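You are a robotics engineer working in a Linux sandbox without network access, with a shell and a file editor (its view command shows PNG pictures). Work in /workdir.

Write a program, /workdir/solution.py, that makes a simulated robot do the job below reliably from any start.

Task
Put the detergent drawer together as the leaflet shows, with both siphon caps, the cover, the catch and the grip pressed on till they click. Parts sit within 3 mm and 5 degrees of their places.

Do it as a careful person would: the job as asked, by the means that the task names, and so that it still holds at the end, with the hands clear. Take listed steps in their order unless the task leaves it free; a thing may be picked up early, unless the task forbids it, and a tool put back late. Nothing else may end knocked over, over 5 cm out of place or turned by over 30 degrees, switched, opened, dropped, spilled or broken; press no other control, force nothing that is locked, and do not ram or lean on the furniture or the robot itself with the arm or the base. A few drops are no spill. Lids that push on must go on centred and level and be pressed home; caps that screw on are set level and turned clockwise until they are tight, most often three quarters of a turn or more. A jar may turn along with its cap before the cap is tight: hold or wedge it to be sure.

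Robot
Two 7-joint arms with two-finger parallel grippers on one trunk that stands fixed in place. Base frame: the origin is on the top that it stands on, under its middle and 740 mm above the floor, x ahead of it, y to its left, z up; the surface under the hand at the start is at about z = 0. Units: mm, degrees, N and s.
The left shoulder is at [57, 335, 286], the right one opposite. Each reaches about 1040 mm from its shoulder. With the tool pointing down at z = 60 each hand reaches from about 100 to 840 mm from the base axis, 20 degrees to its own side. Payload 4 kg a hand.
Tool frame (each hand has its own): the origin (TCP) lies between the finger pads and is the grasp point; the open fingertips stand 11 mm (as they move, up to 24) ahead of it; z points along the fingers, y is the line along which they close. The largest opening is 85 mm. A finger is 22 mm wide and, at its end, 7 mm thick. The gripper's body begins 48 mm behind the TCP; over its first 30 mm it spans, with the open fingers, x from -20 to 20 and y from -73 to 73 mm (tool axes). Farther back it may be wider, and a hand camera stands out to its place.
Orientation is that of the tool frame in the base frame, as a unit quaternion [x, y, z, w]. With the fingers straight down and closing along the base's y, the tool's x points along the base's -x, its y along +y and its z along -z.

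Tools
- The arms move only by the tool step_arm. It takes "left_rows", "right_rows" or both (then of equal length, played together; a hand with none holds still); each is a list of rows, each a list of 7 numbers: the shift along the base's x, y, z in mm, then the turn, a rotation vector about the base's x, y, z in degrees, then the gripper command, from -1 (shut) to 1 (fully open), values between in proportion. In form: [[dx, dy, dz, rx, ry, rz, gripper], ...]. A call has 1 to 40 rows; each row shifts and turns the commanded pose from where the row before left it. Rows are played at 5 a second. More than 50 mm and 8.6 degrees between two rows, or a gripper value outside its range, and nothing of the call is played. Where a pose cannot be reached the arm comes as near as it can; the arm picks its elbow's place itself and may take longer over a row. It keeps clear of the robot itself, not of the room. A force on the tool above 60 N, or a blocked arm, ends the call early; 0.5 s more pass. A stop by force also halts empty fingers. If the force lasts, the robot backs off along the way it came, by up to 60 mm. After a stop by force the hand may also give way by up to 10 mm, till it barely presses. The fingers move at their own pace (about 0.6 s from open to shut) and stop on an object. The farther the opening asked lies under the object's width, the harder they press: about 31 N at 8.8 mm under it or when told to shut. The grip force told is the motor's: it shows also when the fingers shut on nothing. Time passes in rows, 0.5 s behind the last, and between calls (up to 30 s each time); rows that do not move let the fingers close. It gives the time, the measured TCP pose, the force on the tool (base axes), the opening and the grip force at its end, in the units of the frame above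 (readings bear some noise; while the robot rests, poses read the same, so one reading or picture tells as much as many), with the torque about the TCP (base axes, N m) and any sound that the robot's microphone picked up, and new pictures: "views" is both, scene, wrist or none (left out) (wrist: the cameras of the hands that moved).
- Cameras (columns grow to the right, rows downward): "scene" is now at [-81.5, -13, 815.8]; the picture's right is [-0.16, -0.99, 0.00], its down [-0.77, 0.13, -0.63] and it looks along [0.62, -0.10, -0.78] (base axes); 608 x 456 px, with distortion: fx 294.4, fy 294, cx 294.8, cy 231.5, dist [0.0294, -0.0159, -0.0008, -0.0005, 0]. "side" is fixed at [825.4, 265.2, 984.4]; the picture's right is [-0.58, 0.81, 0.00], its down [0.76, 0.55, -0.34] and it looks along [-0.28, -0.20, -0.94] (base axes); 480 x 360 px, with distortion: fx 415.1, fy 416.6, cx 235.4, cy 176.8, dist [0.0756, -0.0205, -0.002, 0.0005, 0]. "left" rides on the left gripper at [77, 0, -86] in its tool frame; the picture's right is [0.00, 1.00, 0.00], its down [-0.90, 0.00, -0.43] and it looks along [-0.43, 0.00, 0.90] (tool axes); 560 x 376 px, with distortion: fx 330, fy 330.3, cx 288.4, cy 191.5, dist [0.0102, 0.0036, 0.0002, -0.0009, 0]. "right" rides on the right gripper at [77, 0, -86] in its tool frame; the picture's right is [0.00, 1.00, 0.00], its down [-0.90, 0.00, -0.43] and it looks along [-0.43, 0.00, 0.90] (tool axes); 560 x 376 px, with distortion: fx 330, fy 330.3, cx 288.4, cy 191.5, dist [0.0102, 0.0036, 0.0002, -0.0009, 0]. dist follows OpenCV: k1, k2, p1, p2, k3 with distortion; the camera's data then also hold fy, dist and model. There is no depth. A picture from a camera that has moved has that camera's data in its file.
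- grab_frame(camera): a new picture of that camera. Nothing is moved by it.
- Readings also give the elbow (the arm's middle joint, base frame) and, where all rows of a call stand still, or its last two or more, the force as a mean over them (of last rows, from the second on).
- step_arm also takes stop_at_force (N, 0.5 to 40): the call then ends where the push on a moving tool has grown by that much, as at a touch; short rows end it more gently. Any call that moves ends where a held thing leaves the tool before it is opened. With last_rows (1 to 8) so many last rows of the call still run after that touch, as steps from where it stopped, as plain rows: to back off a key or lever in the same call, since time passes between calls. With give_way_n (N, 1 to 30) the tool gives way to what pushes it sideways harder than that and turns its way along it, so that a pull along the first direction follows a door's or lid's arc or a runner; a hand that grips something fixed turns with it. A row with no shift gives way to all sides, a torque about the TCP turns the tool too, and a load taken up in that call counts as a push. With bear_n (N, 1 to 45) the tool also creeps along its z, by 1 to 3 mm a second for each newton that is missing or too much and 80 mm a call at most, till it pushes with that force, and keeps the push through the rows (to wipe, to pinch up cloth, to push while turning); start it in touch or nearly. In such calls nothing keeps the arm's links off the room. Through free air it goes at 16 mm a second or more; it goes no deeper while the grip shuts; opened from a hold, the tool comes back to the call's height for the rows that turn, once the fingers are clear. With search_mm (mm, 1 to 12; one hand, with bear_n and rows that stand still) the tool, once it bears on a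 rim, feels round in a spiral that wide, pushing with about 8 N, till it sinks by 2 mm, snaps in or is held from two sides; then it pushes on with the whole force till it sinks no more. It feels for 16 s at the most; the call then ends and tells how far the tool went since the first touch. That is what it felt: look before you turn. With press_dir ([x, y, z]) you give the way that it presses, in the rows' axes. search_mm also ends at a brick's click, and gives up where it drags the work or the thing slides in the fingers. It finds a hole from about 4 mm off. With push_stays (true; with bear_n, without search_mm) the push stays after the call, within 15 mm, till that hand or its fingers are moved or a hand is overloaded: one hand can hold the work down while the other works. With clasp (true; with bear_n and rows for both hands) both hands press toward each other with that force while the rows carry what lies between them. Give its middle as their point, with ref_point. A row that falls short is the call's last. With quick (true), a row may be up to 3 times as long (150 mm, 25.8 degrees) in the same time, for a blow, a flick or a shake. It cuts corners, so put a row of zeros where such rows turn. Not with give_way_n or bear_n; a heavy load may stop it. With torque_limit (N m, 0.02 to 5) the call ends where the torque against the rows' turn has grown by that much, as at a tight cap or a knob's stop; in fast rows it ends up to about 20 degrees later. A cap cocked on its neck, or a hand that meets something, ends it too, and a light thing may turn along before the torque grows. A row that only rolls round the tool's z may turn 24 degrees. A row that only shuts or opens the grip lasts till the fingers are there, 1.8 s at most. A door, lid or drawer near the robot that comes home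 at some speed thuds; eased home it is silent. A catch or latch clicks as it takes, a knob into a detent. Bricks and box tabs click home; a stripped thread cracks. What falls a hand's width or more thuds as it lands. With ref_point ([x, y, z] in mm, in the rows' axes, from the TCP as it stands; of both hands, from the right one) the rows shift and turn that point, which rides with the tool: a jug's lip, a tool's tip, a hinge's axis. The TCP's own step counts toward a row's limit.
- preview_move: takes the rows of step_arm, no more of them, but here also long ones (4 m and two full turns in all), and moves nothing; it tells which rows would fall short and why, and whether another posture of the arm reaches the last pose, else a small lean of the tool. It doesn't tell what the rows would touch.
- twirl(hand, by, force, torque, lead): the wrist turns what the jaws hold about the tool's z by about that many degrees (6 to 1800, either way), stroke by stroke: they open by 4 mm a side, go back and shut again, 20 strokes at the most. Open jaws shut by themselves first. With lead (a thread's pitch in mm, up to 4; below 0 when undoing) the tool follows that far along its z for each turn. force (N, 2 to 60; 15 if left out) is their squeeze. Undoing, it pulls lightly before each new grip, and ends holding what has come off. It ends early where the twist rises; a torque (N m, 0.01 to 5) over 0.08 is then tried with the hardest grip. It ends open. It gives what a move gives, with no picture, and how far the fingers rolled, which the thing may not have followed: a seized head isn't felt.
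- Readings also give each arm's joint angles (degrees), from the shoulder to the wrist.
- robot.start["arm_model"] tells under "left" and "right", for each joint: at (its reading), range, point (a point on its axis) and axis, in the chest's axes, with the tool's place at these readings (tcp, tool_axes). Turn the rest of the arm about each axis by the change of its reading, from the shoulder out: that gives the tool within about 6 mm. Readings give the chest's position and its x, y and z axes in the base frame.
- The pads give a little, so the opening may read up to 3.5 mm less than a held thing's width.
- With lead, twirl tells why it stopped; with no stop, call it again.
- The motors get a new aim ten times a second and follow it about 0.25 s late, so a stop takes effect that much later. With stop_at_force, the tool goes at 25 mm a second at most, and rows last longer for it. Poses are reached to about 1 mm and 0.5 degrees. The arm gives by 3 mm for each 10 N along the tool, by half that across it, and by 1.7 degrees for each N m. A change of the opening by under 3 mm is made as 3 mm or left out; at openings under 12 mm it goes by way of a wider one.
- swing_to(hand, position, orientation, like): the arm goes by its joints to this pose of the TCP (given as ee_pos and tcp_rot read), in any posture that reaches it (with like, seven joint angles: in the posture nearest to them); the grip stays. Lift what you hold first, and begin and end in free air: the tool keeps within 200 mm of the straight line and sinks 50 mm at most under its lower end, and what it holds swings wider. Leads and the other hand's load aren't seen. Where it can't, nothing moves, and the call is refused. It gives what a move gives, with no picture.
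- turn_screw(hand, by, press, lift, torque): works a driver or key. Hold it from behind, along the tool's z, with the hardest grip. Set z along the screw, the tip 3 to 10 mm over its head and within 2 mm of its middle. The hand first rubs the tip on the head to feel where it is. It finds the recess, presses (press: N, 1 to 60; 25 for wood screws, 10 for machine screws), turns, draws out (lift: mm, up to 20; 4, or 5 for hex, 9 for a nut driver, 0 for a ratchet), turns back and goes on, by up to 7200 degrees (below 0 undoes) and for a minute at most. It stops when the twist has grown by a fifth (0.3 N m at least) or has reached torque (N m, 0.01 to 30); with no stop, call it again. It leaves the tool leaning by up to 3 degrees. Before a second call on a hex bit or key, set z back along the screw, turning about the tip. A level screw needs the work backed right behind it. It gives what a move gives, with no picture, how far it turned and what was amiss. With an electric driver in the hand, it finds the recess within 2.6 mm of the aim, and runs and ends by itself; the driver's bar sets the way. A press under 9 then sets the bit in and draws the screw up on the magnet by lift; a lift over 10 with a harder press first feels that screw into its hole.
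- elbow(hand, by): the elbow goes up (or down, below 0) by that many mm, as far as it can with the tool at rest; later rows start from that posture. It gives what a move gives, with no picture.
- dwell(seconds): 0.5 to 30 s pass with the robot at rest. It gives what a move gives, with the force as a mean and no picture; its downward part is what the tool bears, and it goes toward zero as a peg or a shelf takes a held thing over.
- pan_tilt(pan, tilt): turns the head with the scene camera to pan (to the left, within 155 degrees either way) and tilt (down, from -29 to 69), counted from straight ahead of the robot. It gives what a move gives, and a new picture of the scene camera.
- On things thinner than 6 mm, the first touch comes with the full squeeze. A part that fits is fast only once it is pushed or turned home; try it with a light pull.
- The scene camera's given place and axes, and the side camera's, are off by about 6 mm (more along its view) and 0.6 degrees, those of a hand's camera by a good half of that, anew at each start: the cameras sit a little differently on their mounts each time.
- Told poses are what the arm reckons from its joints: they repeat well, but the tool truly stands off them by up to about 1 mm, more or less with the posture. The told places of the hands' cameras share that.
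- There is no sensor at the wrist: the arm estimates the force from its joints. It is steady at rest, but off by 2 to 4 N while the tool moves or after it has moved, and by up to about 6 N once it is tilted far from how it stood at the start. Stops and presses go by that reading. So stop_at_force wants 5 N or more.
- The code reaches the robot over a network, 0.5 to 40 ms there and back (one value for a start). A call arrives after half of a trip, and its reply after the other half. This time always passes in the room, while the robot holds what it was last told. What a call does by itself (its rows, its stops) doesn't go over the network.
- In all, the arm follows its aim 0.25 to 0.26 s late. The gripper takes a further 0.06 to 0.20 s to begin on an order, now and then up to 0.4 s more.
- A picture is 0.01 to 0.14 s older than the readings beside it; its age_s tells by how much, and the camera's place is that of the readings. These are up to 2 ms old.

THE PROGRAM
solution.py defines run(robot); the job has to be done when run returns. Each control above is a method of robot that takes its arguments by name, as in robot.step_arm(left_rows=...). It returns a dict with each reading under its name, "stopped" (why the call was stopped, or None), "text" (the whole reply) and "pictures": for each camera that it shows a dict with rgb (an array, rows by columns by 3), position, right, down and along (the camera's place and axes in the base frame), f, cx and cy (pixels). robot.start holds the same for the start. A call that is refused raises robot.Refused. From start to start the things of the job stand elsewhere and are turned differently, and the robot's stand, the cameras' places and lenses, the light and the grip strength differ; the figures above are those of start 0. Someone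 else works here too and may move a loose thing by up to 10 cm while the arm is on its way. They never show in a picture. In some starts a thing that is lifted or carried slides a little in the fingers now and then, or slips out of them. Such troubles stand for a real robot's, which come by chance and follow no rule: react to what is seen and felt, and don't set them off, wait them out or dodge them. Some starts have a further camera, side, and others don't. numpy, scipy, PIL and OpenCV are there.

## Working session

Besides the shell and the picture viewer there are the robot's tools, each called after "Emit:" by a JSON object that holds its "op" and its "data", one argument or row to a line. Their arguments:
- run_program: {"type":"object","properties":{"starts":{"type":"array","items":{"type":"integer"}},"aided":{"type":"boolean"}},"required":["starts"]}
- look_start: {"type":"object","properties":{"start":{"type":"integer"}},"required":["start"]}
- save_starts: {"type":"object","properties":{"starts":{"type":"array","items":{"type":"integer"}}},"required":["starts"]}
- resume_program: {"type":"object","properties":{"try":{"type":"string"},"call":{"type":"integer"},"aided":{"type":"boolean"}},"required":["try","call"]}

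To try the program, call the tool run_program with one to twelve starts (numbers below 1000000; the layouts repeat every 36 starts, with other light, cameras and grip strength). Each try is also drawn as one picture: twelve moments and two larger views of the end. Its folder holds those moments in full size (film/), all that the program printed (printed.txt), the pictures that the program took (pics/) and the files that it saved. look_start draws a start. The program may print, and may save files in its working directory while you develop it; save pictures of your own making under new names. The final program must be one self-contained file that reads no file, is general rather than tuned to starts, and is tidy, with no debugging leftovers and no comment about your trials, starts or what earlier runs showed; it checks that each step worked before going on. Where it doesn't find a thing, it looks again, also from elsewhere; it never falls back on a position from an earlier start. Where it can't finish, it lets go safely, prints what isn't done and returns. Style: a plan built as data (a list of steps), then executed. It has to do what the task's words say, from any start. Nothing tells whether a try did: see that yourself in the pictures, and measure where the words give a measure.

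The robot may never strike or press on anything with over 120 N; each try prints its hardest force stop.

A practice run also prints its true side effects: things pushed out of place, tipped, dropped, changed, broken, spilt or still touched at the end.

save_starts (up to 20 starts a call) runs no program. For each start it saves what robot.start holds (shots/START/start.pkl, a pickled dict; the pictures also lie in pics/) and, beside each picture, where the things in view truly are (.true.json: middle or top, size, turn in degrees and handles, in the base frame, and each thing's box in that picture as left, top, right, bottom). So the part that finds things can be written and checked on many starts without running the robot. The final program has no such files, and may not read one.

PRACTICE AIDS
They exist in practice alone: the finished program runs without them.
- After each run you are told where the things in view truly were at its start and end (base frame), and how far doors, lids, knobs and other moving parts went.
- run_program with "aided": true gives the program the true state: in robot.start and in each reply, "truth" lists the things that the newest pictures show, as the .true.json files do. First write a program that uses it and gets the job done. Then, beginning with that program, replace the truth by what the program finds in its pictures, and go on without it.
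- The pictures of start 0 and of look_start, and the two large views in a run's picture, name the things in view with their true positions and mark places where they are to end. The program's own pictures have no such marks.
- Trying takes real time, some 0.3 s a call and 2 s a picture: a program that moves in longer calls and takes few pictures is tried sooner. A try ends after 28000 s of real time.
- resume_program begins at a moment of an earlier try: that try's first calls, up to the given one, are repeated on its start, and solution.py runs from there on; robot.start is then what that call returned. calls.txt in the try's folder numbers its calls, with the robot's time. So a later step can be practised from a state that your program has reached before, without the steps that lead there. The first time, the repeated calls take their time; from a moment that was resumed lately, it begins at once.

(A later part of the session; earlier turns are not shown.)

```bash
cd /workdir && wc -l src/*.py dev/dbg.py && cat src/a_geom.py src/b_parts.py
```

```text
  169 src/a_geom.py
  128 src/b_parts.py
   93 src/c_kin.py
  307 src/d_vision.py
  113 src/e_rig.py
  160 src/f_room.py
  188 src/g_planner.py
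  482 src/h_job.py
   34 src/i_plan.py
   42 dev/dbg.py
 1716 total
"""Assembles a washing machine's detergent drawer with two arms.

The parts are found by fitting solid models to the cameras' pictures.  Each step of PLAN is carried out by
choosing a hand and a grasp that reach both the part and its seat (setting the part down in between where
none does), measuring part and seat once more just before they meet, and checking the outcome.
Lengths are in mm, angles in degrees, poses are 4 x 4 matrices in the base frame.
"""
import contextlib
import copy
import functools
import itertools
from dataclasses import dataclass, field

import cv2
import numpy as np
from scipy import ndimage
from scipy.spatial.transform import Rotation


class Failed(Exception):
    """An attempt did not work; the step may be tried again."""


# ---------------------------------------------------------------- poses and solids

def pose(x=0.0, y=0.0, z=0.0, rx=0.0, ry=0.0, rz=0.0):
    """A shift, and a turn given as a rotation vector."""
    T = np.eye(4)
    T[:3, :3] = cv2.Rodrigues(np.radians([rx, ry, rz]))[0]
    T[:3, 3] = x, y, z
    return T


def inverse(T):
    out = np.eye(4)
    out[:3, :3] = T[:3, :3].T
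    out[:3, 3] = -T[:3, :3].T @ T[:3, 3]
    return out


def apply(T, points):
    return np.asarray(points, float) @ T[:3, :3].T + T[:3, 3]


def shifted(T, by):
    out = T.copy()
    out[:3, 3] += by
    return out


def raised(T, by):
    return shifted(T, (0, 0, by))


def turn_between(A, B):
    """The rotation vector, in base axes, that turns pose A into pose B."""
    return Rotation.from_matrix(B[:3, :3] @ A[:3, :3].T).as_rotvec(degrees=True)


def norm(v, axis=-1):
    return np.linalg.norm(v, axis=axis)


def unit(v):
    v = np.asarray(v, float)
    return v / np.maximum(norm(v)[..., None], 1e-9)


def angle(a, b):
    return np.degrees(np.arccos(np.clip(np.dot(unit(a), unit(b)), -1, 1)))


def heading(v):
    return np.degrees(np.arctan2(v[1], v[0]))


def wrap(degrees):
    return (np.asarray(degrees) + 180) % 360 - 180


class Solid:
    """A convex solid about (x, y), lofted through sections (z, half length, half width, corner radius)."""

    def __init__(self, x, y, sections, frame=None):
        smooth = 7 if sections[0][3] > 3 else 3 if sections[0][3] else 1
        rings = []
        for z, hx, hy, r in sections:
            ring = []
            for k, (sx, sy) in enumerate(((1, 1), (-1, 1), (-1, -1), (1, -1))):
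                for a in np.radians(90 * k + 90 * (np.arange(smooth) + 0.5) / smooth):
                    ring.append((x + sx * (hx - r) + 1.003 * r * np.cos(a), y + sy * (hy - r) + 1.003 * r * np.sin(a), z))
            rings.append(ring)
        rings = apply(np.eye(4) if frame is None else frame, rings)
        up = np.array([0, 0, 1.0]) if frame is None else frame[:3, 2]
        following = np.roll(rings, -1, 1)
        sides = unit(np.cross(following[:-1] - rings[:-1], rings[1:] - rings[:-1]))
        caps = np.broadcast_to(up, sides[:1].shape)
        bands = np.concatenate([-caps, sides, caps])
        self.corners = rings.reshape(-1, 3)
        self.normals = np.vstack([sides.reshape(-1, 3), -up, up])
        self.offsets = np.r_[(sides * rings[:-1]).sum(-1).ravel(), -up @ rings[0, 0], up @ rings[-1, 0]]
        self.edges = np.vstack([np.stack([rings, following, bands[:-1], bands[1:]], 2).reshape(-1, 4, 3),
                                np.stack([rings[:-1], rings[1:], np.roll(sides, 1, 1), sides], 2).reshape(-1, 4, 3)])

    def distance(self, points):
        """A lower bound of the distance to the solid, below zero inside."""
        return (points @ self.normals.T - self.offsets).max(-1)

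    def hides(self, eye, points, margin=0.0):
        start = self.normals @ eye - self.offsets - margin
        slope = (points - eye) @ self.normals.T
        slope[np.abs(slope) < 1e-9] = 1e-9
        t = -start / slope
        enter = np.where(slope < 0, t, 0).max(1)
        leave = np.where(slope > 0, t, 1).min(1)
        return np.maximum(enter, 0) < np.minimum(leave, 1)


def block(x0, x1, y0, y1, z0, z1, radius=0.0, top=(0, 0), bottom=(0, 0), frame=None):
    """A box with rounded upright edges; top and bottom are chamfers: (inset along x, inset along y)."""
    hx, hy = abs(x1 - x0) / 2, abs(y1 - y0) / 2

    def end(z, chamfer, inward):
        sections = [(z, hx - chamfer[0], hy - chamfer[1], max(radius - max(chamfer), min(radius, 0.3)))]
        return sections + [(z + inward * max(chamfer), hx, hy, radius)] * bool(max(chamfer))
    return Solid((x0 + x1) / 2, (y0 + y1) / 2, end(z0, bottom, 1) + end(z1, top, -1)[::-1], frame)


def rod(x, y, radius, z0, z1, chamfer=0.0):
    return block(x - radius, x + radius, y - radius, y + radius, z0, z1, radius, top=(chamfer, chamfer))


def edge_points(edges, spacing):
    """Points along edges (start, end, normals of the two faces), with their directions and those normals."""
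    counts = np.ceil(norm(edges[:, 1] - edges[:, 0]) / spacing - 0.37).clip(1).astype(int)
    share = np.concatenate([(np.arange(n) + 0.5) / n for n in counts])[:, None]
    edges = np.repeat(edges, counts, 0)
    steps = (edges[:, 1] - edges[:, 0]) / np.repeat(counts, counts)[:, None]
    return edges[:, 0] + share * (edges[:, 1] - edges[:, 0]), steps, edges[:, 2:]


class Shape:
    """Convex solids joined into one thing, with points along its outward edges and along marks on its faces."""

    def __init__(self, *solids, spacing=2.0, marks=None):
        self.solids = solids
        self.corners = np.vstack([s.corners for s in solids])
        self.low, self.high = self.corners.min(0), self.corners.max(0)
        self.middle = (self.low + self.high) / 2
        self.radius = norm(self.corners - self.middle).max()
        points, steps, faces = edge_points(np.vstack([s.edges for s in solids]), spacing)
        bare = np.min([self.distance(points + 0.2 * faces[:, k] - 0.06 * faces[:, 1 - k]) for k in (0, 1)], 0) > 0
        outline = [(points[bare], steps[bare], faces[bare])] + ([] if marks is None else [edge_points(marks, spacing / 2)])
        self.points, self.steps, self.faces = (np.concatenate(a) for a in zip(*outline))
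        self.marked = np.arange(len(self.points)) >= bare.sum()
        self.sharp = (self.faces[:, 0] * self.faces[:, 1]).sum(1) < 0.6

    def distance(self, points):
        return np.min([s.distance(points) for s in self.solids], 0)

    def hides(self, eye, points, margin=0.0):
        return np.any([s.hides(eye, points, margin) for s in self.solids], 0)

    def seen_from(self, eye):
        """Which edge points show from eye."""
        facing = np.einsum("nkj,nj->nk", self.faces, unit(eye - self.points))
        shown = (facing > 0).sum(1)
        index = np.flatnonzero(np.where(self.marked, facing[:, 0] > 0.25, (shown == 1) | (shown == 2) & self.sharp))
        return index[~self.hides(eye, self.points[index] + 0.15 * unit(self.faces[index].sum(1)))]


# ---------------------------------------------------------------- the parts and the gripper

# Colours as (log red / green, log blue / green), less those of the table top.
WHITE, GREY, BLUE = (-0.10, -0.23), (-0.13, -0.16), (-0.50, 0.28)
RED, TEAL, BROWN = (0.85, -0.28), (-0.85, -0.21), (0.11, -0.39)


@dataclass
class Pinch:
    """A place on a part where the fingers can close along an axis, reaching depth beyond it; so many copies stand round z."""
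    point: tuple
    axis: str
    width: float
    depth: float
    cost: float = 0.0
    copies: int = 1


@dataclass(eq=False)
class Kind:
    """A kind of thing.  Its frame is at the middle of its underside, z up as it sits in the drawer.

    It looks the same after each of so many turns about z, may also lie in the tipped poses, may have a socket
    of these half widths in its underside, is given a berth by the arms, and is searched for by its outline at
    the height level (else at about its middle).
    """
    shape: Shape
    colours: list
    turns: int
    pinches: tuple = ()
    tipped: tuple = ()
    socket: tuple = None
    berth: float = 0.0
    level: float = None
    rests: list = field(init=False)

    def __post_init__(self):
        self.rests = [raised(T, -apply(T, self.shape.corners)[:, 2].min()) for T in (np.eye(4), *self.tipped)]


@dataclass(eq=False)
class Thing:
    """A thing's last known pose; it may be astray from there, or its socket may be at the other end."""
    name: str
    kind: Kind
    pose: np.ndarray = None
    astray: bool = False
    socket_seen: bool = False

    @property
    def middle(self):
        return apply(self.pose, self.kind.shape.middle)


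def body_shape():
    walls = [block(-120, 120, 61.5, 64.8, 0, 50), block(-120, 120, -64.8, -61.5, 0, 50),
             block(-120, -117, -61.5, 61.5, 0, 50), block(117, 120, -61.5, 61.5, 0, 50),
             block(-117, 117, -1.5, 1.5, 0, 50), block(-3, 3, 1.5, 61.5, 0, 50), block(-117, 117, -61.5, 61.5, 0, 4)]
    rail = [block(120, 124.7, -10, 10, 0, 50), block(124.7, 128.3, -20, 20, 0, 50, top=(0.8, 2.5))]
    posts = [rod(-88, 31.5, 5, 0, 36, 1), rod(-32, 31.5, 5, 0, 36, 1), rod(60, 31.5, 9, 0, 40), rod(60, 31.5, 5, 40, 52, 1)]
    ribs = [block(x + 2.5 * side, x + 6.3 * side, y, y + 6, 0, 46) for x in (-70, 45) for side in (-1, 1) for y in (-61.5, -7.5)]
    return Shape(*walls, *rail, *posts, *ribs, spacing=4)


def plate(colour):
    shape = Shape(block(-2, 2, -29.4, 29.4, 0, 44), block(-2, 2, -14, 14, 44, 66))
    return Kind(shape, [colour], 2, (Pinch((0, 0, 58), "y", 28, 7), Pinch((0, 0, 58), "x", 4, 7, 15)), (pose(ry=90),))


BODY = Kind(body_shape(), [WHITE], 1)
STAND = Kind(Shape(block(-50, 50, -40, 40, 0, 18)), [BROWN, BLUE, GREY], 2)
COMB, FLAP = plate(GREY), plate(BLUE)
CAP = Kind(Shape(rod(0, 0, 9, 0, 39, 1)), [BLUE], 24,
           (Pinch((0, 0, 26), "x", 18, 7, copies=12), Pinch((0, 0, 19.5), "z", 39, 7, 25)), (pose(ry=90),), (6, 6))
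COVER = Kind(Shape(block(-59, 59, -32, 32, 4.5, 7.5), block(-56, 56, -29, 29, 0, 4.5), block(-22, 22, -5, 5, 7.5, 26, 2)), [TEAL], 2,
             (Pinch((0, 0, 18), "y", 10, 7), Pinch((0, 0, 18), "x", 44, 7, 12)))
CATCH = Kind(Shape(rod(0, 0, 11.85, 0, 20, 1.5)), [RED], 24,
             (Pinch((0, 0, 11), "x", 23.7, 7, copies=12), Pinch((0, 0, 10), "z", 20, 9, 25)), (pose(ry=90),), (6, 6))
PANEL = Kind(Shape(block(-7, 7, -78, 78, 0, 70, 2), block(-4, 4, -15, 15, 70, 80), block(-15, -7, 12, 26, 0, 50),
                   block(-15, -7, -26, -12, 0, 50), block(-15, -7, -26, 26, 50, 55), spacing=3), [WHITE], 1,
             (Pinch((0, 0, 66), "x", 14, 9), Pinch((0, 0, 75), "y", 30, 3.5, 20), Pinch((-11, 0, 42), "y", 52, 4, 10)),
             (pose(ry=90), pose(ry=-90)))
GRIP = Kind(Shape(block(-10, 10, -40, 40, 0, 16)), [GREY], 2,
            (Pinch((0, 0, 9), "x", 20, 6), Pinch((0, 0, 9), "y", 80, 6, 30)), (pose(ry=90),), (4.5, 15.5))
LEAFLET = Kind(Shape(block(-210, 210, 0, 2, 0, 300, frame=pose(y=-96.5, z=1, rx=-28)), block(-208, 208, -90, 96, 0, 3), spacing=8),
               [WHITE], 1, berth=8, level=2)
TRUNK = Kind(Shape(rod(0, 0, 52, 0, 70), block(-95, 95, -28, 28, 70, 170), block(-40, 20, -28, 28, 170, 720),
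                   block(-150, 0, -80, 80, 720, 900), spacing=99), [WHITE], 1, berth=6)
COLUMN = Kind(Shape(rod(0, 0, 50, 0, 340), spacing=99), [WHITE], 1, berth=12)

NOMINAL_CAMERA = pose(77, 0, -85.35, -19.97, -19.97, 88.34)


def fingertip(opening):
    """How far the fingertips stand ahead of the tool's origin: the fingers swing on links."""
    return np.sqrt(57.15 ** 2 - (opening / 2 - 5.3) ** 2) - 32.7


def finger_shape(opening):
    """The fingers as the hand's camera sees them, with the clear edges of the pads as marks."""
    inner, tip = opening / 2, fingertip(opening) + 1
    outer = inner + 6.6
    lines = np.array([[(11, outer, -36), (11, outer, -5)], [(11, inner + 1.5, -37.6), (11, outer, -37.6)],
                      [(11, inner + 1.5, -3.7), (11, outer - 1, -3.7)], [(-11, inner, -36), (-11, inner, -5)],
                      [(-7, inner, 0), (7, inner, 0)]]) + (0, 0, tip)
    lines = np.vstack([lines, lines * (1, -1, 1)])
    marks = np.concatenate([lines, np.broadcast_to(unit(NOMINAL_CAMERA[:3, 3]), lines.shape)], 1)
    solids = []
    for side in (-1, 1):
        solids += [block(-11, 11, side * inner, side * outer, tip - 38, tip),
                   block(-9, 9, side * outer, side * (inner + 15), tip - 40, tip - 8),
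                   block(-14, 14, side * (inner + 2), side * (inner + 32), tip - 70, tip - 43),
                   block(-17, 17, side * max(inner - 8, 6), side * 70, -75, tip - 62)]
    return Shape(*solids, marks=marks)


def gripper_balls(opening, closed):
    """Balls (x, y, z, radius) that fill the hand, its fingers opened to opening and as long as when closed."""
    half, tip = opening / 2, fingertip(closed)
    side = [(x, half + 3.3, tip - z, 3.3) for x in (-8, -2.7, 2.7, 8) for z in (3, 9, 15, 22, 30)]
    side += [(x, half + 8, tip - z, 7) for x in (-4, 4) for z in (15, 25, 35)]
    side += [(x, half + 16, tip - 50, 15) for x in (-5, 5)] + [(0, half / 2 + 32, -45, 20), (0, 52, -62, 22), (0, 20, -68, 24)]
    side += [(60, 28, -163, 28), (11, half, tip, 0), (-11, half, tip, 0), (11, half + 6.6, tip, 0), (-11, half + 6.6, tip, 0)]
    middle = [(0, 0, -85, 40), (0, 0, -120, 48), (0, 0, -165, 50), (80, 0, -106, 25), (93, 0, -106, 25), (50, 0, -125, 22),
              (-42, 0, -109, 27)]
    return np.vstack([side, np.array(side) * (1, -1, 1, 1), middle])
```

```bash
cd /workdir && cat src/h_job.py
```

```text
# ---------------------------------------------------------------- skills

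GOOD = 0.6         # the share of a thing's edges that has to show
ATTEMPTS = 8       # how often a step is taken up again
PRESS_FORCES = 18, 27, 36, 45

# The moves along and about the axes that are searched for a thing on the table.
ON_TABLE = np.arange(-12, 12.1, 1), np.arange(-12, 12.1, 1), (-2, 0, 2), [0], [0], np.arange(-4.5, 4.6, 0.75)


def direction(azimuth, tilt):
    """Downward, tilted toward an azimuth."""
    return about_z(azimuth) @ about_y(-tilt) @ (0, 0, -1)


def levelled(kind, T):
    """T turned about the thing's middle into the rest that it is nearest to, if it is near one."""
    for rest in kind.rests:
        for up in (rest[2, :3], -rest[2, :3]):
            if angle(T[2, :3], up) < 3:
                middle = pose(*apply(T, kind.shape.middle))
                return middle @ pose(0, 0, 0, *np.degrees(np.cross(T[:3, :3] @ up, (0, 0, 1)))) @ inverse(middle) @ T
    return T


def flipped(kind, T):
    return T @ pose(*kind.shape.middle) @ pose(rx=180) @ pose(*-kind.shape.middle)


def apart(A, B, point):
    """How far a point of a thing, and by what angle the thing, is moved from pose A to pose B."""
    return norm(apply(A, point) - apply(B, point)), norm(turn_between(A, B))


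class Job:
    """The things that the robot can do; each raises Failed if it did not work."""

    def __init__(self, robot):
        self.rig, scene = Rig(robot), robot.start["pictures"]["scene"]
        self.room = Room(self.rig.arms, View(scene, camera_pose(scene)))
        self.arm = self.rig.arms[0]
        self.things, self.seats, self.avoid = {}, {}, []
        for arm in self.rig.arms:
            self.view(arm, robot.start["pictures"][arm.name])

    # ------------------------------------------------------------ getting about

    def hand(self, arm):
        """Balls that fill the hand and what it holds, in the tool's frame."""
        if arm.hold:
            return np.vstack([gripper_balls(arm.opening, arm.opening), placed(load_balls(arm.hold.thing.kind), arm.hold.seen)])
        return gripper_balls(max(arm.opening, arm.asked), min(arm.opening, arm.asked))

    def way(self, arm, joints):
        """The postures of a clear way to joints, if need be by way of higher ones; or None."""
        hand, load = self.hand(arm), [arm.hold and arm.hold.thing]
        route = functools.partial(self.room.route, arm, hand=hand, but=load, loaded=bool(arm.hold))
        high, higher = ([arm.chain.lifted(q, height) for q in (arm.joints, joints)] for height in (150, 300))
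        parked = self.room.parked(arm)
        for stops in ([], high, higher, [parked], [high[0], parked, high[1]], [higher[0], parked, higher[1]]):
            if all(arm.chain.slack(q) > 0 and self.room.arm_gap(arm, q, hand, load) > 0 for q in stops):
                legs = list(itertools.takewhile(bool, itertools.starmap(route, itertools.pairwise([arm.joints, *stops, joints]))))
                if len(legs) > len(stops):
                    return sum(legs, [])
        note("no way", arm.joints, joints)  #DBG
        return None

    def travel(self, arm, joints):
        postures = self.way(arm, joints)
        if postures is None:
            raise Failed(f"the {arm.name} arm finds no clear way")
        for posture in postures:
            self.rig.swing(arm, posture)

    def park(self, arm):
        if abs(arm.joints - self.room.parked(arm)).max() > 10:
            self.travel(arm, self.room.parked(arm))

    def go(self, arm, joints, opening=None):
        """Parks the other arm and takes this one to a posture, where it opens to opening."""
        if arm is not self.arm:
            self.park(self.arm)
            self.arm = arm
        if opening is not None and opening < arm.asked:
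            self.rig.set_fingers(arm, opening)
        hold = arm.hold
        try:
            self.travel(arm, joints)
        except Failed:
            if arm.hold is hold:
                self.avoid.append((arm, arm.chain.forward(joints)[0]))
            raise
        if opening is not None:
            self.rig.set_fingers(arm, opening)

    def back_off(self):
        """Raises the working hand out of whatever it is close to."""
        arm = self.arm
        balls = placed(self.hand(arm), arm.tool)
        if min(self.room.gap(balls, [arm.hold and arm.hold.thing]), (balls @ (0, 0, 1, -1)).min()) < 20:
            self.rig.step(arm, raised(arm.tool, 45), 5, stop_at_force=25)

    # ------------------------------------------------------------ looking

    def view(self, arm, picture=None):
        picture = picture or self.rig.picture(arm)
        load = [(arm.hold.thing.kind.shape, arm.tool @ arm.hold.seen)] if arm.hold else []
        view = View(picture, arm.tool @ arm.camera, [(finger_shape(arm.opening), arm.tool), *load])
        if arm.table is None:
            arm.table = commonest_tint(view, self.room.top[::3], self.room.tint)
        view.table = arm.table
        record(view, arm)  #DBG
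        return view

    def look_at(self, target, distances, directions, opening=60):
        """A view of target along the first of directions that a hand can take; a hand with a part looks past it."""
        hold, options = self.arm.hold, []
        camera = NOMINAL_CAMERA @ pose(ry=22 * bool(hold))
        for (k, along), distance, arm in itertools.product(enumerate(directions), distances, [self.arm] if hold else self.rig.arms):
            aim = Rotation.align_vectors([along], [(0, 0, 1)])[0].as_rotvec(degrees=True)
            for roll in range(0, 360, 30):
                tool = pose(*(target - distance * along), *aim) @ pose(rz=roll) @ inverse(camera)
                joints = arm.chain.posture(tool, 0)
                if joints is not None and tilt(tool) < 65:
                    effort = abs(joints - arm.joints).max() / 40 + 2 * SWITCH_COST * (arm is not self.arm) + tilt(tool) / 15
                    effort += max(abs(joints - self.room.parked(arm))[0] - 70, 0) / 8
                    options.append((4 * k + 4 * distances.index(distance) + effort, arm, tool))
        hand = (self.hand(self.arm) if hold else gripper_balls(opening, opening)) + (0, 0, 0, 10)
        for _, arm, tool in sorted(options, key=lambda option: option[0]):
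            postures = not shunned(self.avoid, arm, tool) and self.room.posture(arm, tool, hand, but=[hold and hold.thing])
            if postures and self.way(arm, postures[0]):
                self.go(arm, postures[0], None if hold else opening)
                return self.view(arm)
        raise Failed("no hand can take the view that is needed")

    def look_down(self, target, distance):
        outward = heading(target)
        return self.look_at(target, [distance, 1.25 * distance], [direction(outward + a, t) for a, t in
                                                                  ((0, 0), (0, 15), (180, 15), (0, 30), (180, 30), (0, 45))], 85)

    def scan(self, offset=0):
        """Views of the whole table within reach."""
        views = []
        for u, w in ((190, 150), (190, -130), (470, -130), (750, -130), (750, 150), (470, 150)):
            with contextlib.suppress(Failed):
                views.append(self.look_down((u + offset) * self.room.along + (w + offset / 2) * self.room.across, 480 - abs(offset)))
        if not views:
            raise Failed("no hand can look at the table")
        return views

    def with_riders(self, thing):
        """A thing, and all that moves with it."""
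        riders = [part for part, seat in self.seats.items() if seat.on == thing.name]
        riders += [part for part in self.things.values() if thing.kind is STAND and part.kind in (COMB, FLAP) and part not in self.seats]
        return [thing] + [rider for part in riders for rider in self.with_riders(part)]

    def detect(self, thing, views, centre, extent, rests):
        """The best fit of a thing in views, among the others whose places are known; or None."""
        left_out = self.with_riders(thing) + [t for t in self.room.things if t.astray]
        others = [t for t in self.room.things if t not in left_out and t.pose is not None]
        among, fits = self.room.shapes(left_out), []
        riders = [(part.kind.shape, inverse(thing.pose) @ part.pose) for part in self.with_riders(thing)[1:] if part in self.seats]
        if thing.kind in (COMB, FLAP):
            fits += [settle(thing.kind, self.things["stand"].pose @ pose(x, 0, 5), views, among) for x in (-25, 25)]
            rests = [rest for rest in rests if rest[2, 2] < 0.9]
        fits += search(thing.kind, rests, views, centre, extent, among, self.room.edges, riders)
        fits = [f for f in fits if f.support > GOOD and not any(
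            t.kind.shape.distance(apply(inverse(t.pose) @ f.pose, thing.kind.shape.middle[None]))[0] < 2 for t in others)]
        note("detect", thing.name, [(round(float(f.support), 2), int(f.score), apply(f.pose, thing.kind.shape.middle).round()) for f in sorted(fits, key=lambda f: -f.score)][:3])  #DBG
        return max(fits, key=lambda f: f.score, default=None)

    def survey(self, wanted):
        """Parks the arms, then finds each of the wanted things (name, kind, how it lies) and what else is in the way."""
        for arm in self.rig.arms:
            self.rig.swing(arm, self.room.parked(arm))
        for name, kind, _ in wanted:
            self.things[name] = Thing(name, kind)
        self.room.things += self.things.values()
        views = []
        for offset in (0, 90, -90):
            views += self.scan(offset)
            for name, kind, rest in wanted:
                thing = self.things[name]
                if thing.pose is None and (kind not in (COMB, FLAP) or self.things["stand"].pose is not None):
                    found = self.detect(thing, views, 480 * self.room.along, 560, kind.rests if offset else [kind.rests[rest]])
                    thing.pose = found and levelled(kind, found.pose)
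            missing = [name for name, thing in self.things.items() if thing.pose is None]
            if not missing:
                break
        else:
            raise Failed("not found: " + ", ".join(missing))
        self.room.walls = [max(self.room.walls, key=lambda wall: wall[0] @ self.things["leaflet"].middle)]
        self.room.map_clutter(views)
        overlay(views, self.room.shapes(), self.room)  #DBG

    def relocate(self, thing):
        """Finds a thing that is no longer where it was: from here, from above, then anywhere."""
        centre = thing.middle * (1, 1, 0)
        looks = [(lambda: [self.view(self.arm)], 130), (lambda: [self.look_down(centre, 330)], 220), (self.scan, 600), (lambda: self.scan(90), 600)]
        for look, extent in looks:
            views = look()
            if thing.kind in (COMB, FLAP):
                stand = self.things["stand"]
                found = self.detect(stand, views, stand.middle * (1, 1, 0), 130, STAND.rests)
                stand.pose = found.pose if found else stand.pose
            found = self.detect(thing, views, centre, extent, thing.kind.rests)
            overlay(views, [(thing.kind.shape, found.pose)] if found else [])  #DBG
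            if found:
                self.put(thing, levelled(thing.kind, found.pose))
                thing.astray = thing.socket_seen = False
                return
        raise Failed(f"the {thing.name} is nowhere to be seen")

    def put(self, thing, T):
        """Notes where a thing is, and with it what has been fitted to it."""
        thing.pose = T
        for part, seat in self.seats.items():
            if seat.on == thing.name:
                self.put(part, T @ seat.pose)

    def miss(self, thing, why="is not where it was"):
        """Notes that a thing, with whatever it is fitted to, has to be looked for; gives the failure."""
        whole = thing
        while whole in self.seats:
            whole = self.things[self.seats[whole].on]
        whole.astray = True
        return Failed(f"the {thing.name} {why}")

    def sight(self, thing, view):
        """Corrects the pose of a loose part, and tells its ends apart if one of them shows."""
        found = settle(thing.kind, thing.pose, [view], self.room.shapes([thing]))
        note("sight", thing.name, round(found.support, 2), int(found.length), (found.pose - thing.pose)[:3, 3], turn_between(thing.pose, found.pose))  #DBG
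        overlay([view], [(thing.kind.shape, found.pose)])  #DBG
        if found.support < GOOD:
            raise self.miss(thing)
        thing.pose = levelled(thing.kind, found.pose)
        for T in (thing.pose, flipped(thing.kind, thing.pose)) * bool(thing.kind.socket):
            darkness = hollow(thing.kind, T, view)
            if darkness is not None:
                note("hole", darkness)  #DBG
                thing.pose, thing.socket_seen = T if darkness > 0.25 else flipped(thing.kind, T), True

    def find_socket(self, thing):
        """Looks at an end of a part that lies on its side, to tell which one has the socket."""
        axis = heading(thing.pose[:3, 2])
        directions = [direction(axis + end + aside, tilt) for tilt, aside in ((45, 0), (36, 0), (45, 25), (45, -25)) for end in (0, 180)]
        self.sight(thing, self.look_at(thing.middle, [150, 190], directions))
        if not thing.socket_seen:
            self.avoid.append((self.arm, self.arm.tool))
            raise Failed(f"the socket of the {thing.name} was not seen")

    def measure_hold(self, arm, view):
        """Finds how the part sits in the fingers, by the edges that have come along since the last look; tells if it has."""
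        hold, steady = arm.hold, View(view.lens, view.pose, view.own[:1])
        steady.earlier, hold.image = [hold.image], view.image
        pinch, downs = np.array([0, 0, fingertip(arm.opening) - 8]), (hold.down, heading(-arm.tool[2, [2, 0]]))
        aside = round(1 + 12 * np.sin(np.radians(np.ptp(downs) / 2)))
        slides = range(-aside, aside + 1), [0], np.arange(-3, 21.1, 1.5), [0], np.arange(-21, 21.1, 1.5), [0]
        found = fit_widely(hold.thing.kind.shape, arm.tool @ hold.settled, steady, (0.25, 0.1, 0.6, 0.15, 0.3, 0.15),
                           arm.tool @ pose(*pinch, ry=np.mean(downs)), slides)
        change = inverse(pose(*pinch)) @ inverse(arm.tool) @ found.pose @ inverse(hold.taken) @ pose(*pinch)  #DBG
        note("in hand", round(found.support, 2), int(found.length), arm.opening, change[:3, 3], turn_between(np.eye(4), change))  #DBG
        if found.support < 0.5:
            return False
        hold.thing.pose, hold.seen = found.pose, inverse(arm.tool) @ found.pose
        if max(apart(inverse(hold.settled), inverse(hold.seen), pinch)) > 3:
            hold.settled = hold.seen
        hold.poor |= max(apart(inverse(hold.taken), inverse(hold.seen), pinch)) > 10 and hold.thing.kind not in (COMB, FLAP)
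        return True

    def measure(self, base, view):
        """Corrects the pose of a thing that others are fitted to."""
        shape = base.kind.shape
        found = fit_widely(shape, base.pose, view, (3, 3, 1.5, 0.4, 0.4, 2), base.pose @ pose(*shape.middle), ON_TABLE, self.room.shapes([base]))
        note("measure", base.name, round(found.support, 2), int(found.length), (found.pose - base.pose)[:3, 3], turn_between(base.pose, found.pose))  #DBG
        overlay([view], [(shape, found.pose)] + [(a.hold.thing.kind.shape, a.hold.thing.pose) for a in self.rig.arms if a.hold])  #DBG
        if found.support < GOOD:
            raise self.miss(base)
        self.put(base, found.pose)

    # ------------------------------------------------------------ handling

    def take(self, thing, move):
        arm, planned = move.arm, thing.pose
        self.go(arm, move.take.back, min(move.width + SPREAD, 85))
        self.sight(thing, self.view(arm))
        if max(apart(planned, thing.pose, thing.kind.shape.middle)) > 9:
            raise Failed(f"the {thing.name} lies otherwise than planned")
        goal = thing.pose @ move.grasp
        self.rig.step(arm, goal @ pose(z=-30))
        stopped = self.rig.step(arm, goal @ pose(z=-8), 5, stop_at_force=10) or self.rig.step(arm, goal, 2, stop_at_force=10)
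        there = not stopped or norm((arm.tool - goal)[:3, 3]) < 2.5
        if there:
            self.rig.set_fingers(arm, 0)
        note("gripped", arm.opening, move.width, (inverse(goal) @ arm.tool)[:3, 3], arm.force)  #DBG
        if not (there and max(move.width - 4, 1) < arm.opening < move.width + 2.5):
            self.let_go(arm, move.width + SPREAD - arm.opening)
            raise self.miss(thing, "was not gripped")
        taken = shifted(inverse(move.grasp), (inverse(arm.tool) @ goal)[:3, 3] * (1, 0, 1))
        arm.hold = Hold(thing, arm.opening, heading(-arm.tool[2, [2, 0]]), taken, taken, taken)
        self.rig.step(arm, raised(arm.tool, 20), 5, stop_at_force=20)
        self.rig.step(arm, raised(goal, LIFT))
        arm.hold.image = self.view(arm).image

    def let_go(self, arm, spread):
        arm.hold = None
        self.rig.set_fingers(arm, min(arm.opening + spread, 85))
        self.rig.step(arm, arm.tool @ pose(z=-APPROACH), 10)

    def set_down(self, arm, target):
        thing = arm.hold.thing
        for height in (50, 30):
            seen = self.measure_hold(arm, self.view(arm))
            goal = target @ inverse(arm.hold.seen)
            self.rig.step(arm, raised(goal, height if not seen else 25))
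            if seen:
                break
        stopped = self.rig.step(arm, raised(goal, 7), 3, stop_at_force=8)
        if stopped and seen:
            self.avoid.append((arm, goal))
            raise Failed(f"something is in the way of the {thing.name}")
        if not stopped:
            self.rig.step(arm, raised(goal, -5), 1, stop_at_force=5)
        note("set down", (arm.tool - goal)[:3, 3], arm.force)  #DBG
        self.let_go(arm, SPREAD)
        thing.pose, thing.astray = target, not seen

    def line_up(self, arm, base, place, mouth):
        """Brings the held part just above its guide, looking and correcting; gives the tool's pose for the seat."""
        hold = arm.hold
        for look in range(5):
            view = self.view(arm)
            seen = self.measure_hold(arm, view)
            self.measure(base, view)
            if hold.poor:
                raise Failed(f"the {hold.thing.name} has slid in the fingers")
            target = base.pose @ place
            goal, off = target @ inverse(hold.seen), norm((inverse(target) @ hold.thing.pose)[:2, 3])
            note("off", off)  #DBG
            self.rig.step(arm, shifted(goal, (mouth + (25 + 15 * (look % 2) if not seen else 5 if look else 12)) * target[:3, 2]), 8)
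            if seen and look and off < 1.5:
                return goal
        hold.poor = True
        raise Failed(f"the {hold.thing.name} could not be lined up")

    def insert(self, arm, seat, target):
        """Lowers the held part into its guide, feeling for it where it stands on the rim, and lets go."""
        thing, base = arm.hold.thing, self.things[seat.on]
        place, entered = inverse(base.pose) @ target, max(seat.mouth - 10, seat.mouth / 2 + 0.75)
        for _ in range(3):
            goal = self.line_up(arm, base, place, seat.mouth)
            self.rig.step(arm, shifted(goal, -4 * base.pose[:3, 2]), 1.5, stop_at_force=8)
            note("pushed", (arm.tool - goal)[:3, 3], arm.force, self.rig.clicks)  #DBG
            if (arm.tool - goal)[2, 3] > entered:
                self.rig.bear(arm, 12, search_mm=4)
                note("searched", (arm.tool - goal)[:3, 3], arm.force, self.rig.clicks)  #DBG
            elif (arm.tool - goal)[2, 3] > seat.loose + 3:
                self.rig.bear(arm, 12)
                note("borne", (arm.tool - goal)[:3, 3], arm.force, self.rig.clicks)  #DBG
            height = (arm.tool - goal)[2, 3]
            if height < entered:
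                arm.hold, self.seats[thing] = None, seat
                self.put(base, base.pose)
                self.let_go(arm, 0.6 * SPREAD)
                return height
            self.rig.step(arm, raised(arm.tool, 25), 5)
        arm.hold.poor = True
        raise Failed(f"the {thing.name} does not go in")

    def press(self, thing, forces):
        """Presses on the middle of a part's top with the closed fingertips, harder till it clicks; gives its height over the seat."""
        top = apply(thing.pose, (0, 0, thing.kind.shape.high[2]))
        options = []
        for arm, yaw, lean in itertools.product(self.rig.arms, range(0, 360, 15), (0, 10, -10, 20, -20, 30, -30)):
            tool = pose(*top, rz=yaw) @ pose(ry=180 + lean) @ pose(10 * np.sign(lean), 0, -fingertip(0))
            cost = reach_cost(arm, tool[None])[0] + (lean / 5) ** 2 + norm(turn_between(arm.tool, tool)) / 30 + 20 * (arm is not self.arm)
            options += [(cost, arm, tool)] * bool(cost < np.inf)
        for _, arm, tool in sorted(options, key=lambda option: option[0]):
            postures = not shunned(self.avoid, arm, tool) and self.room.posture(arm, tool, gripper_balls(0, 0), [raised(tool, 55)], [thing])
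            if postures:
                break
        else:
            raise Failed(f"no hand can press on the {thing.name}")
        self.go(arm, postures[1], 0)
        planned, clicks = thing.pose, self.rig.clicks
        self.measure(self.things[self.seats[thing].on], self.view(arm))
        tool = thing.pose @ inverse(planned) @ tool
        self.rig.step(arm, raised(tool, 40))
        if self.rig.step(arm, raised(tool, 8), 3, stop_at_force=6) or self.rig.step(arm, raised(tool, -8), 1.5, stop_at_force=6):
            note("touched", (arm.tool - tool)[:3, 3], arm.force, self.rig.clicks)  #DBG
            for force in forces:
                if self.rig.clicks == clicks and (force == forces[0] or (arm.tool - tool)[2, 3] < 6):
                    self.rig.bear(arm, force)
                    note("pressed", force, (arm.tool - tool)[:3, 3], arm.force, self.rig.clicks)  #DBG
        height = (arm.tool - tool)[2, 3]
        self.rig.step(arm, raised(tool, 55), 10)
        return height

    def in_seat(self, thing):
        """Whether the part shows in its seat, from here or from above."""
        base = self.things[self.seats[thing].on]
        for look in (lambda: self.view(self.arm), lambda: self.look_down(thing.middle, 220)):
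            view = look()
            self.measure(base, view)
            found = fit(thing.kind.shape, thing.pose, [view], (1, 1, 0.3, 0.5, 0.5, 1), reaches=(5, 3, 2), among=self.room.shapes([thing]))
            note("check", found.support, int(found.length), (inverse(thing.pose) @ found.pose)[:3, 3], turn_between(thing.pose, found.pose))  #DBG
            overlay([view], [(thing.kind.shape, found.pose)])  #DBG
            shift, turn = apart(thing.pose, found.pose, thing.kind.shape.middle)
            if found.support > 0.7 and shift < 3 and turn < 5:
                return True
        return False

    def carry(self, thing, seat):
        """Takes a part one move nearer to its seat; gives the height at which it was let go there."""
        if thing.kind.socket and not thing.socket_seen and not self.arm.hold and abs(thing.pose[2, 2]) < 0.7:
            self.find_socket(thing)
        move = Planner(self.room, thing, self.things[seat.on], seat, self.arm, self.avoid).next_move()
        note("MOVE", thing.name, move.arm.name, round(tilt(thing.pose @ move.grasp)), round(tilt(move.target @ move.grasp)), move.width, move.seated, move.target[:3, 3])  #DBG
        if move.take:
            self.take(thing, move)
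        self.go(move.arm, move.leave.up)
        return self.insert(move.arm, seat, move.target) if move.seated else self.set_down(move.arm, move.target)

    def press_home(self, thing, height, clicks):
        """Presses a part that is in its guide till it has clicked, or stands at its height if it has no catch."""
        if not self.seats[thing].click:
            if height > 2.5:
                height = self.press(thing, PRESS_FORCES[:1])
            return abs(height) < 5 and self.in_seat(thing)
        for _ in range(3):
            if self.rig.clicks == clicks:
                height = self.press(thing, PRESS_FORCES)
            if self.rig.clicks > clicks:
                return True
            self.avoid.append((self.arm, self.arm.tool))
            if not self.in_seat(thing):
                return False
        print(f"The {thing.name} is in its seat and was pressed with {PRESS_FORCES[-1]} N, but no click was heard.")
        return True

    def mount(self, name, seat):
        """Brings a part to its seat and presses it home."""
        thing, clicks, height = self.things[name], self.rig.clicks, 0
        self.avoid = []
        for attempt in range(ATTEMPTS):
            try:
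                if attempt:
                    self.back_off()
                for other in self.things.values():
                    if other.astray:
                        self.relocate(other)
                for _ in range(3):
                    if thing not in self.seats:
                        height = self.carry(thing, seat)
                if thing not in self.seats:
                    raise Failed(f"the {name} has not got to its seat")
                if self.press_home(thing, height, clicks):
                    return
                del self.seats[thing]
                raise self.miss(thing, "is not home")
            except Failed as failure:
                note("TROUBLE", failure)  #DBG
                if attempt == ATTEMPTS - 1:
                    raise

    def clear_hands(self):
        """Puts down what is still held, and parks the arms."""
        self.avoid = []
        for _ in range(ATTEMPTS):
            with contextlib.suppress(Failed):
                self.back_off()
                if self.arm.hold:
                    thing = self.arm.hold.thing
                    self.arm.hold.poor = True
                    move = Planner(self.room, thing, thing, Seat(thing.name, pose(), 0, 0), self.arm, self.avoid).next_move()
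                    self.go(move.arm, move.leave.up)
                    self.set_down(move.arm, move.target)
                for arm in self.rig.arms:
                    self.park(arm)
                return
```

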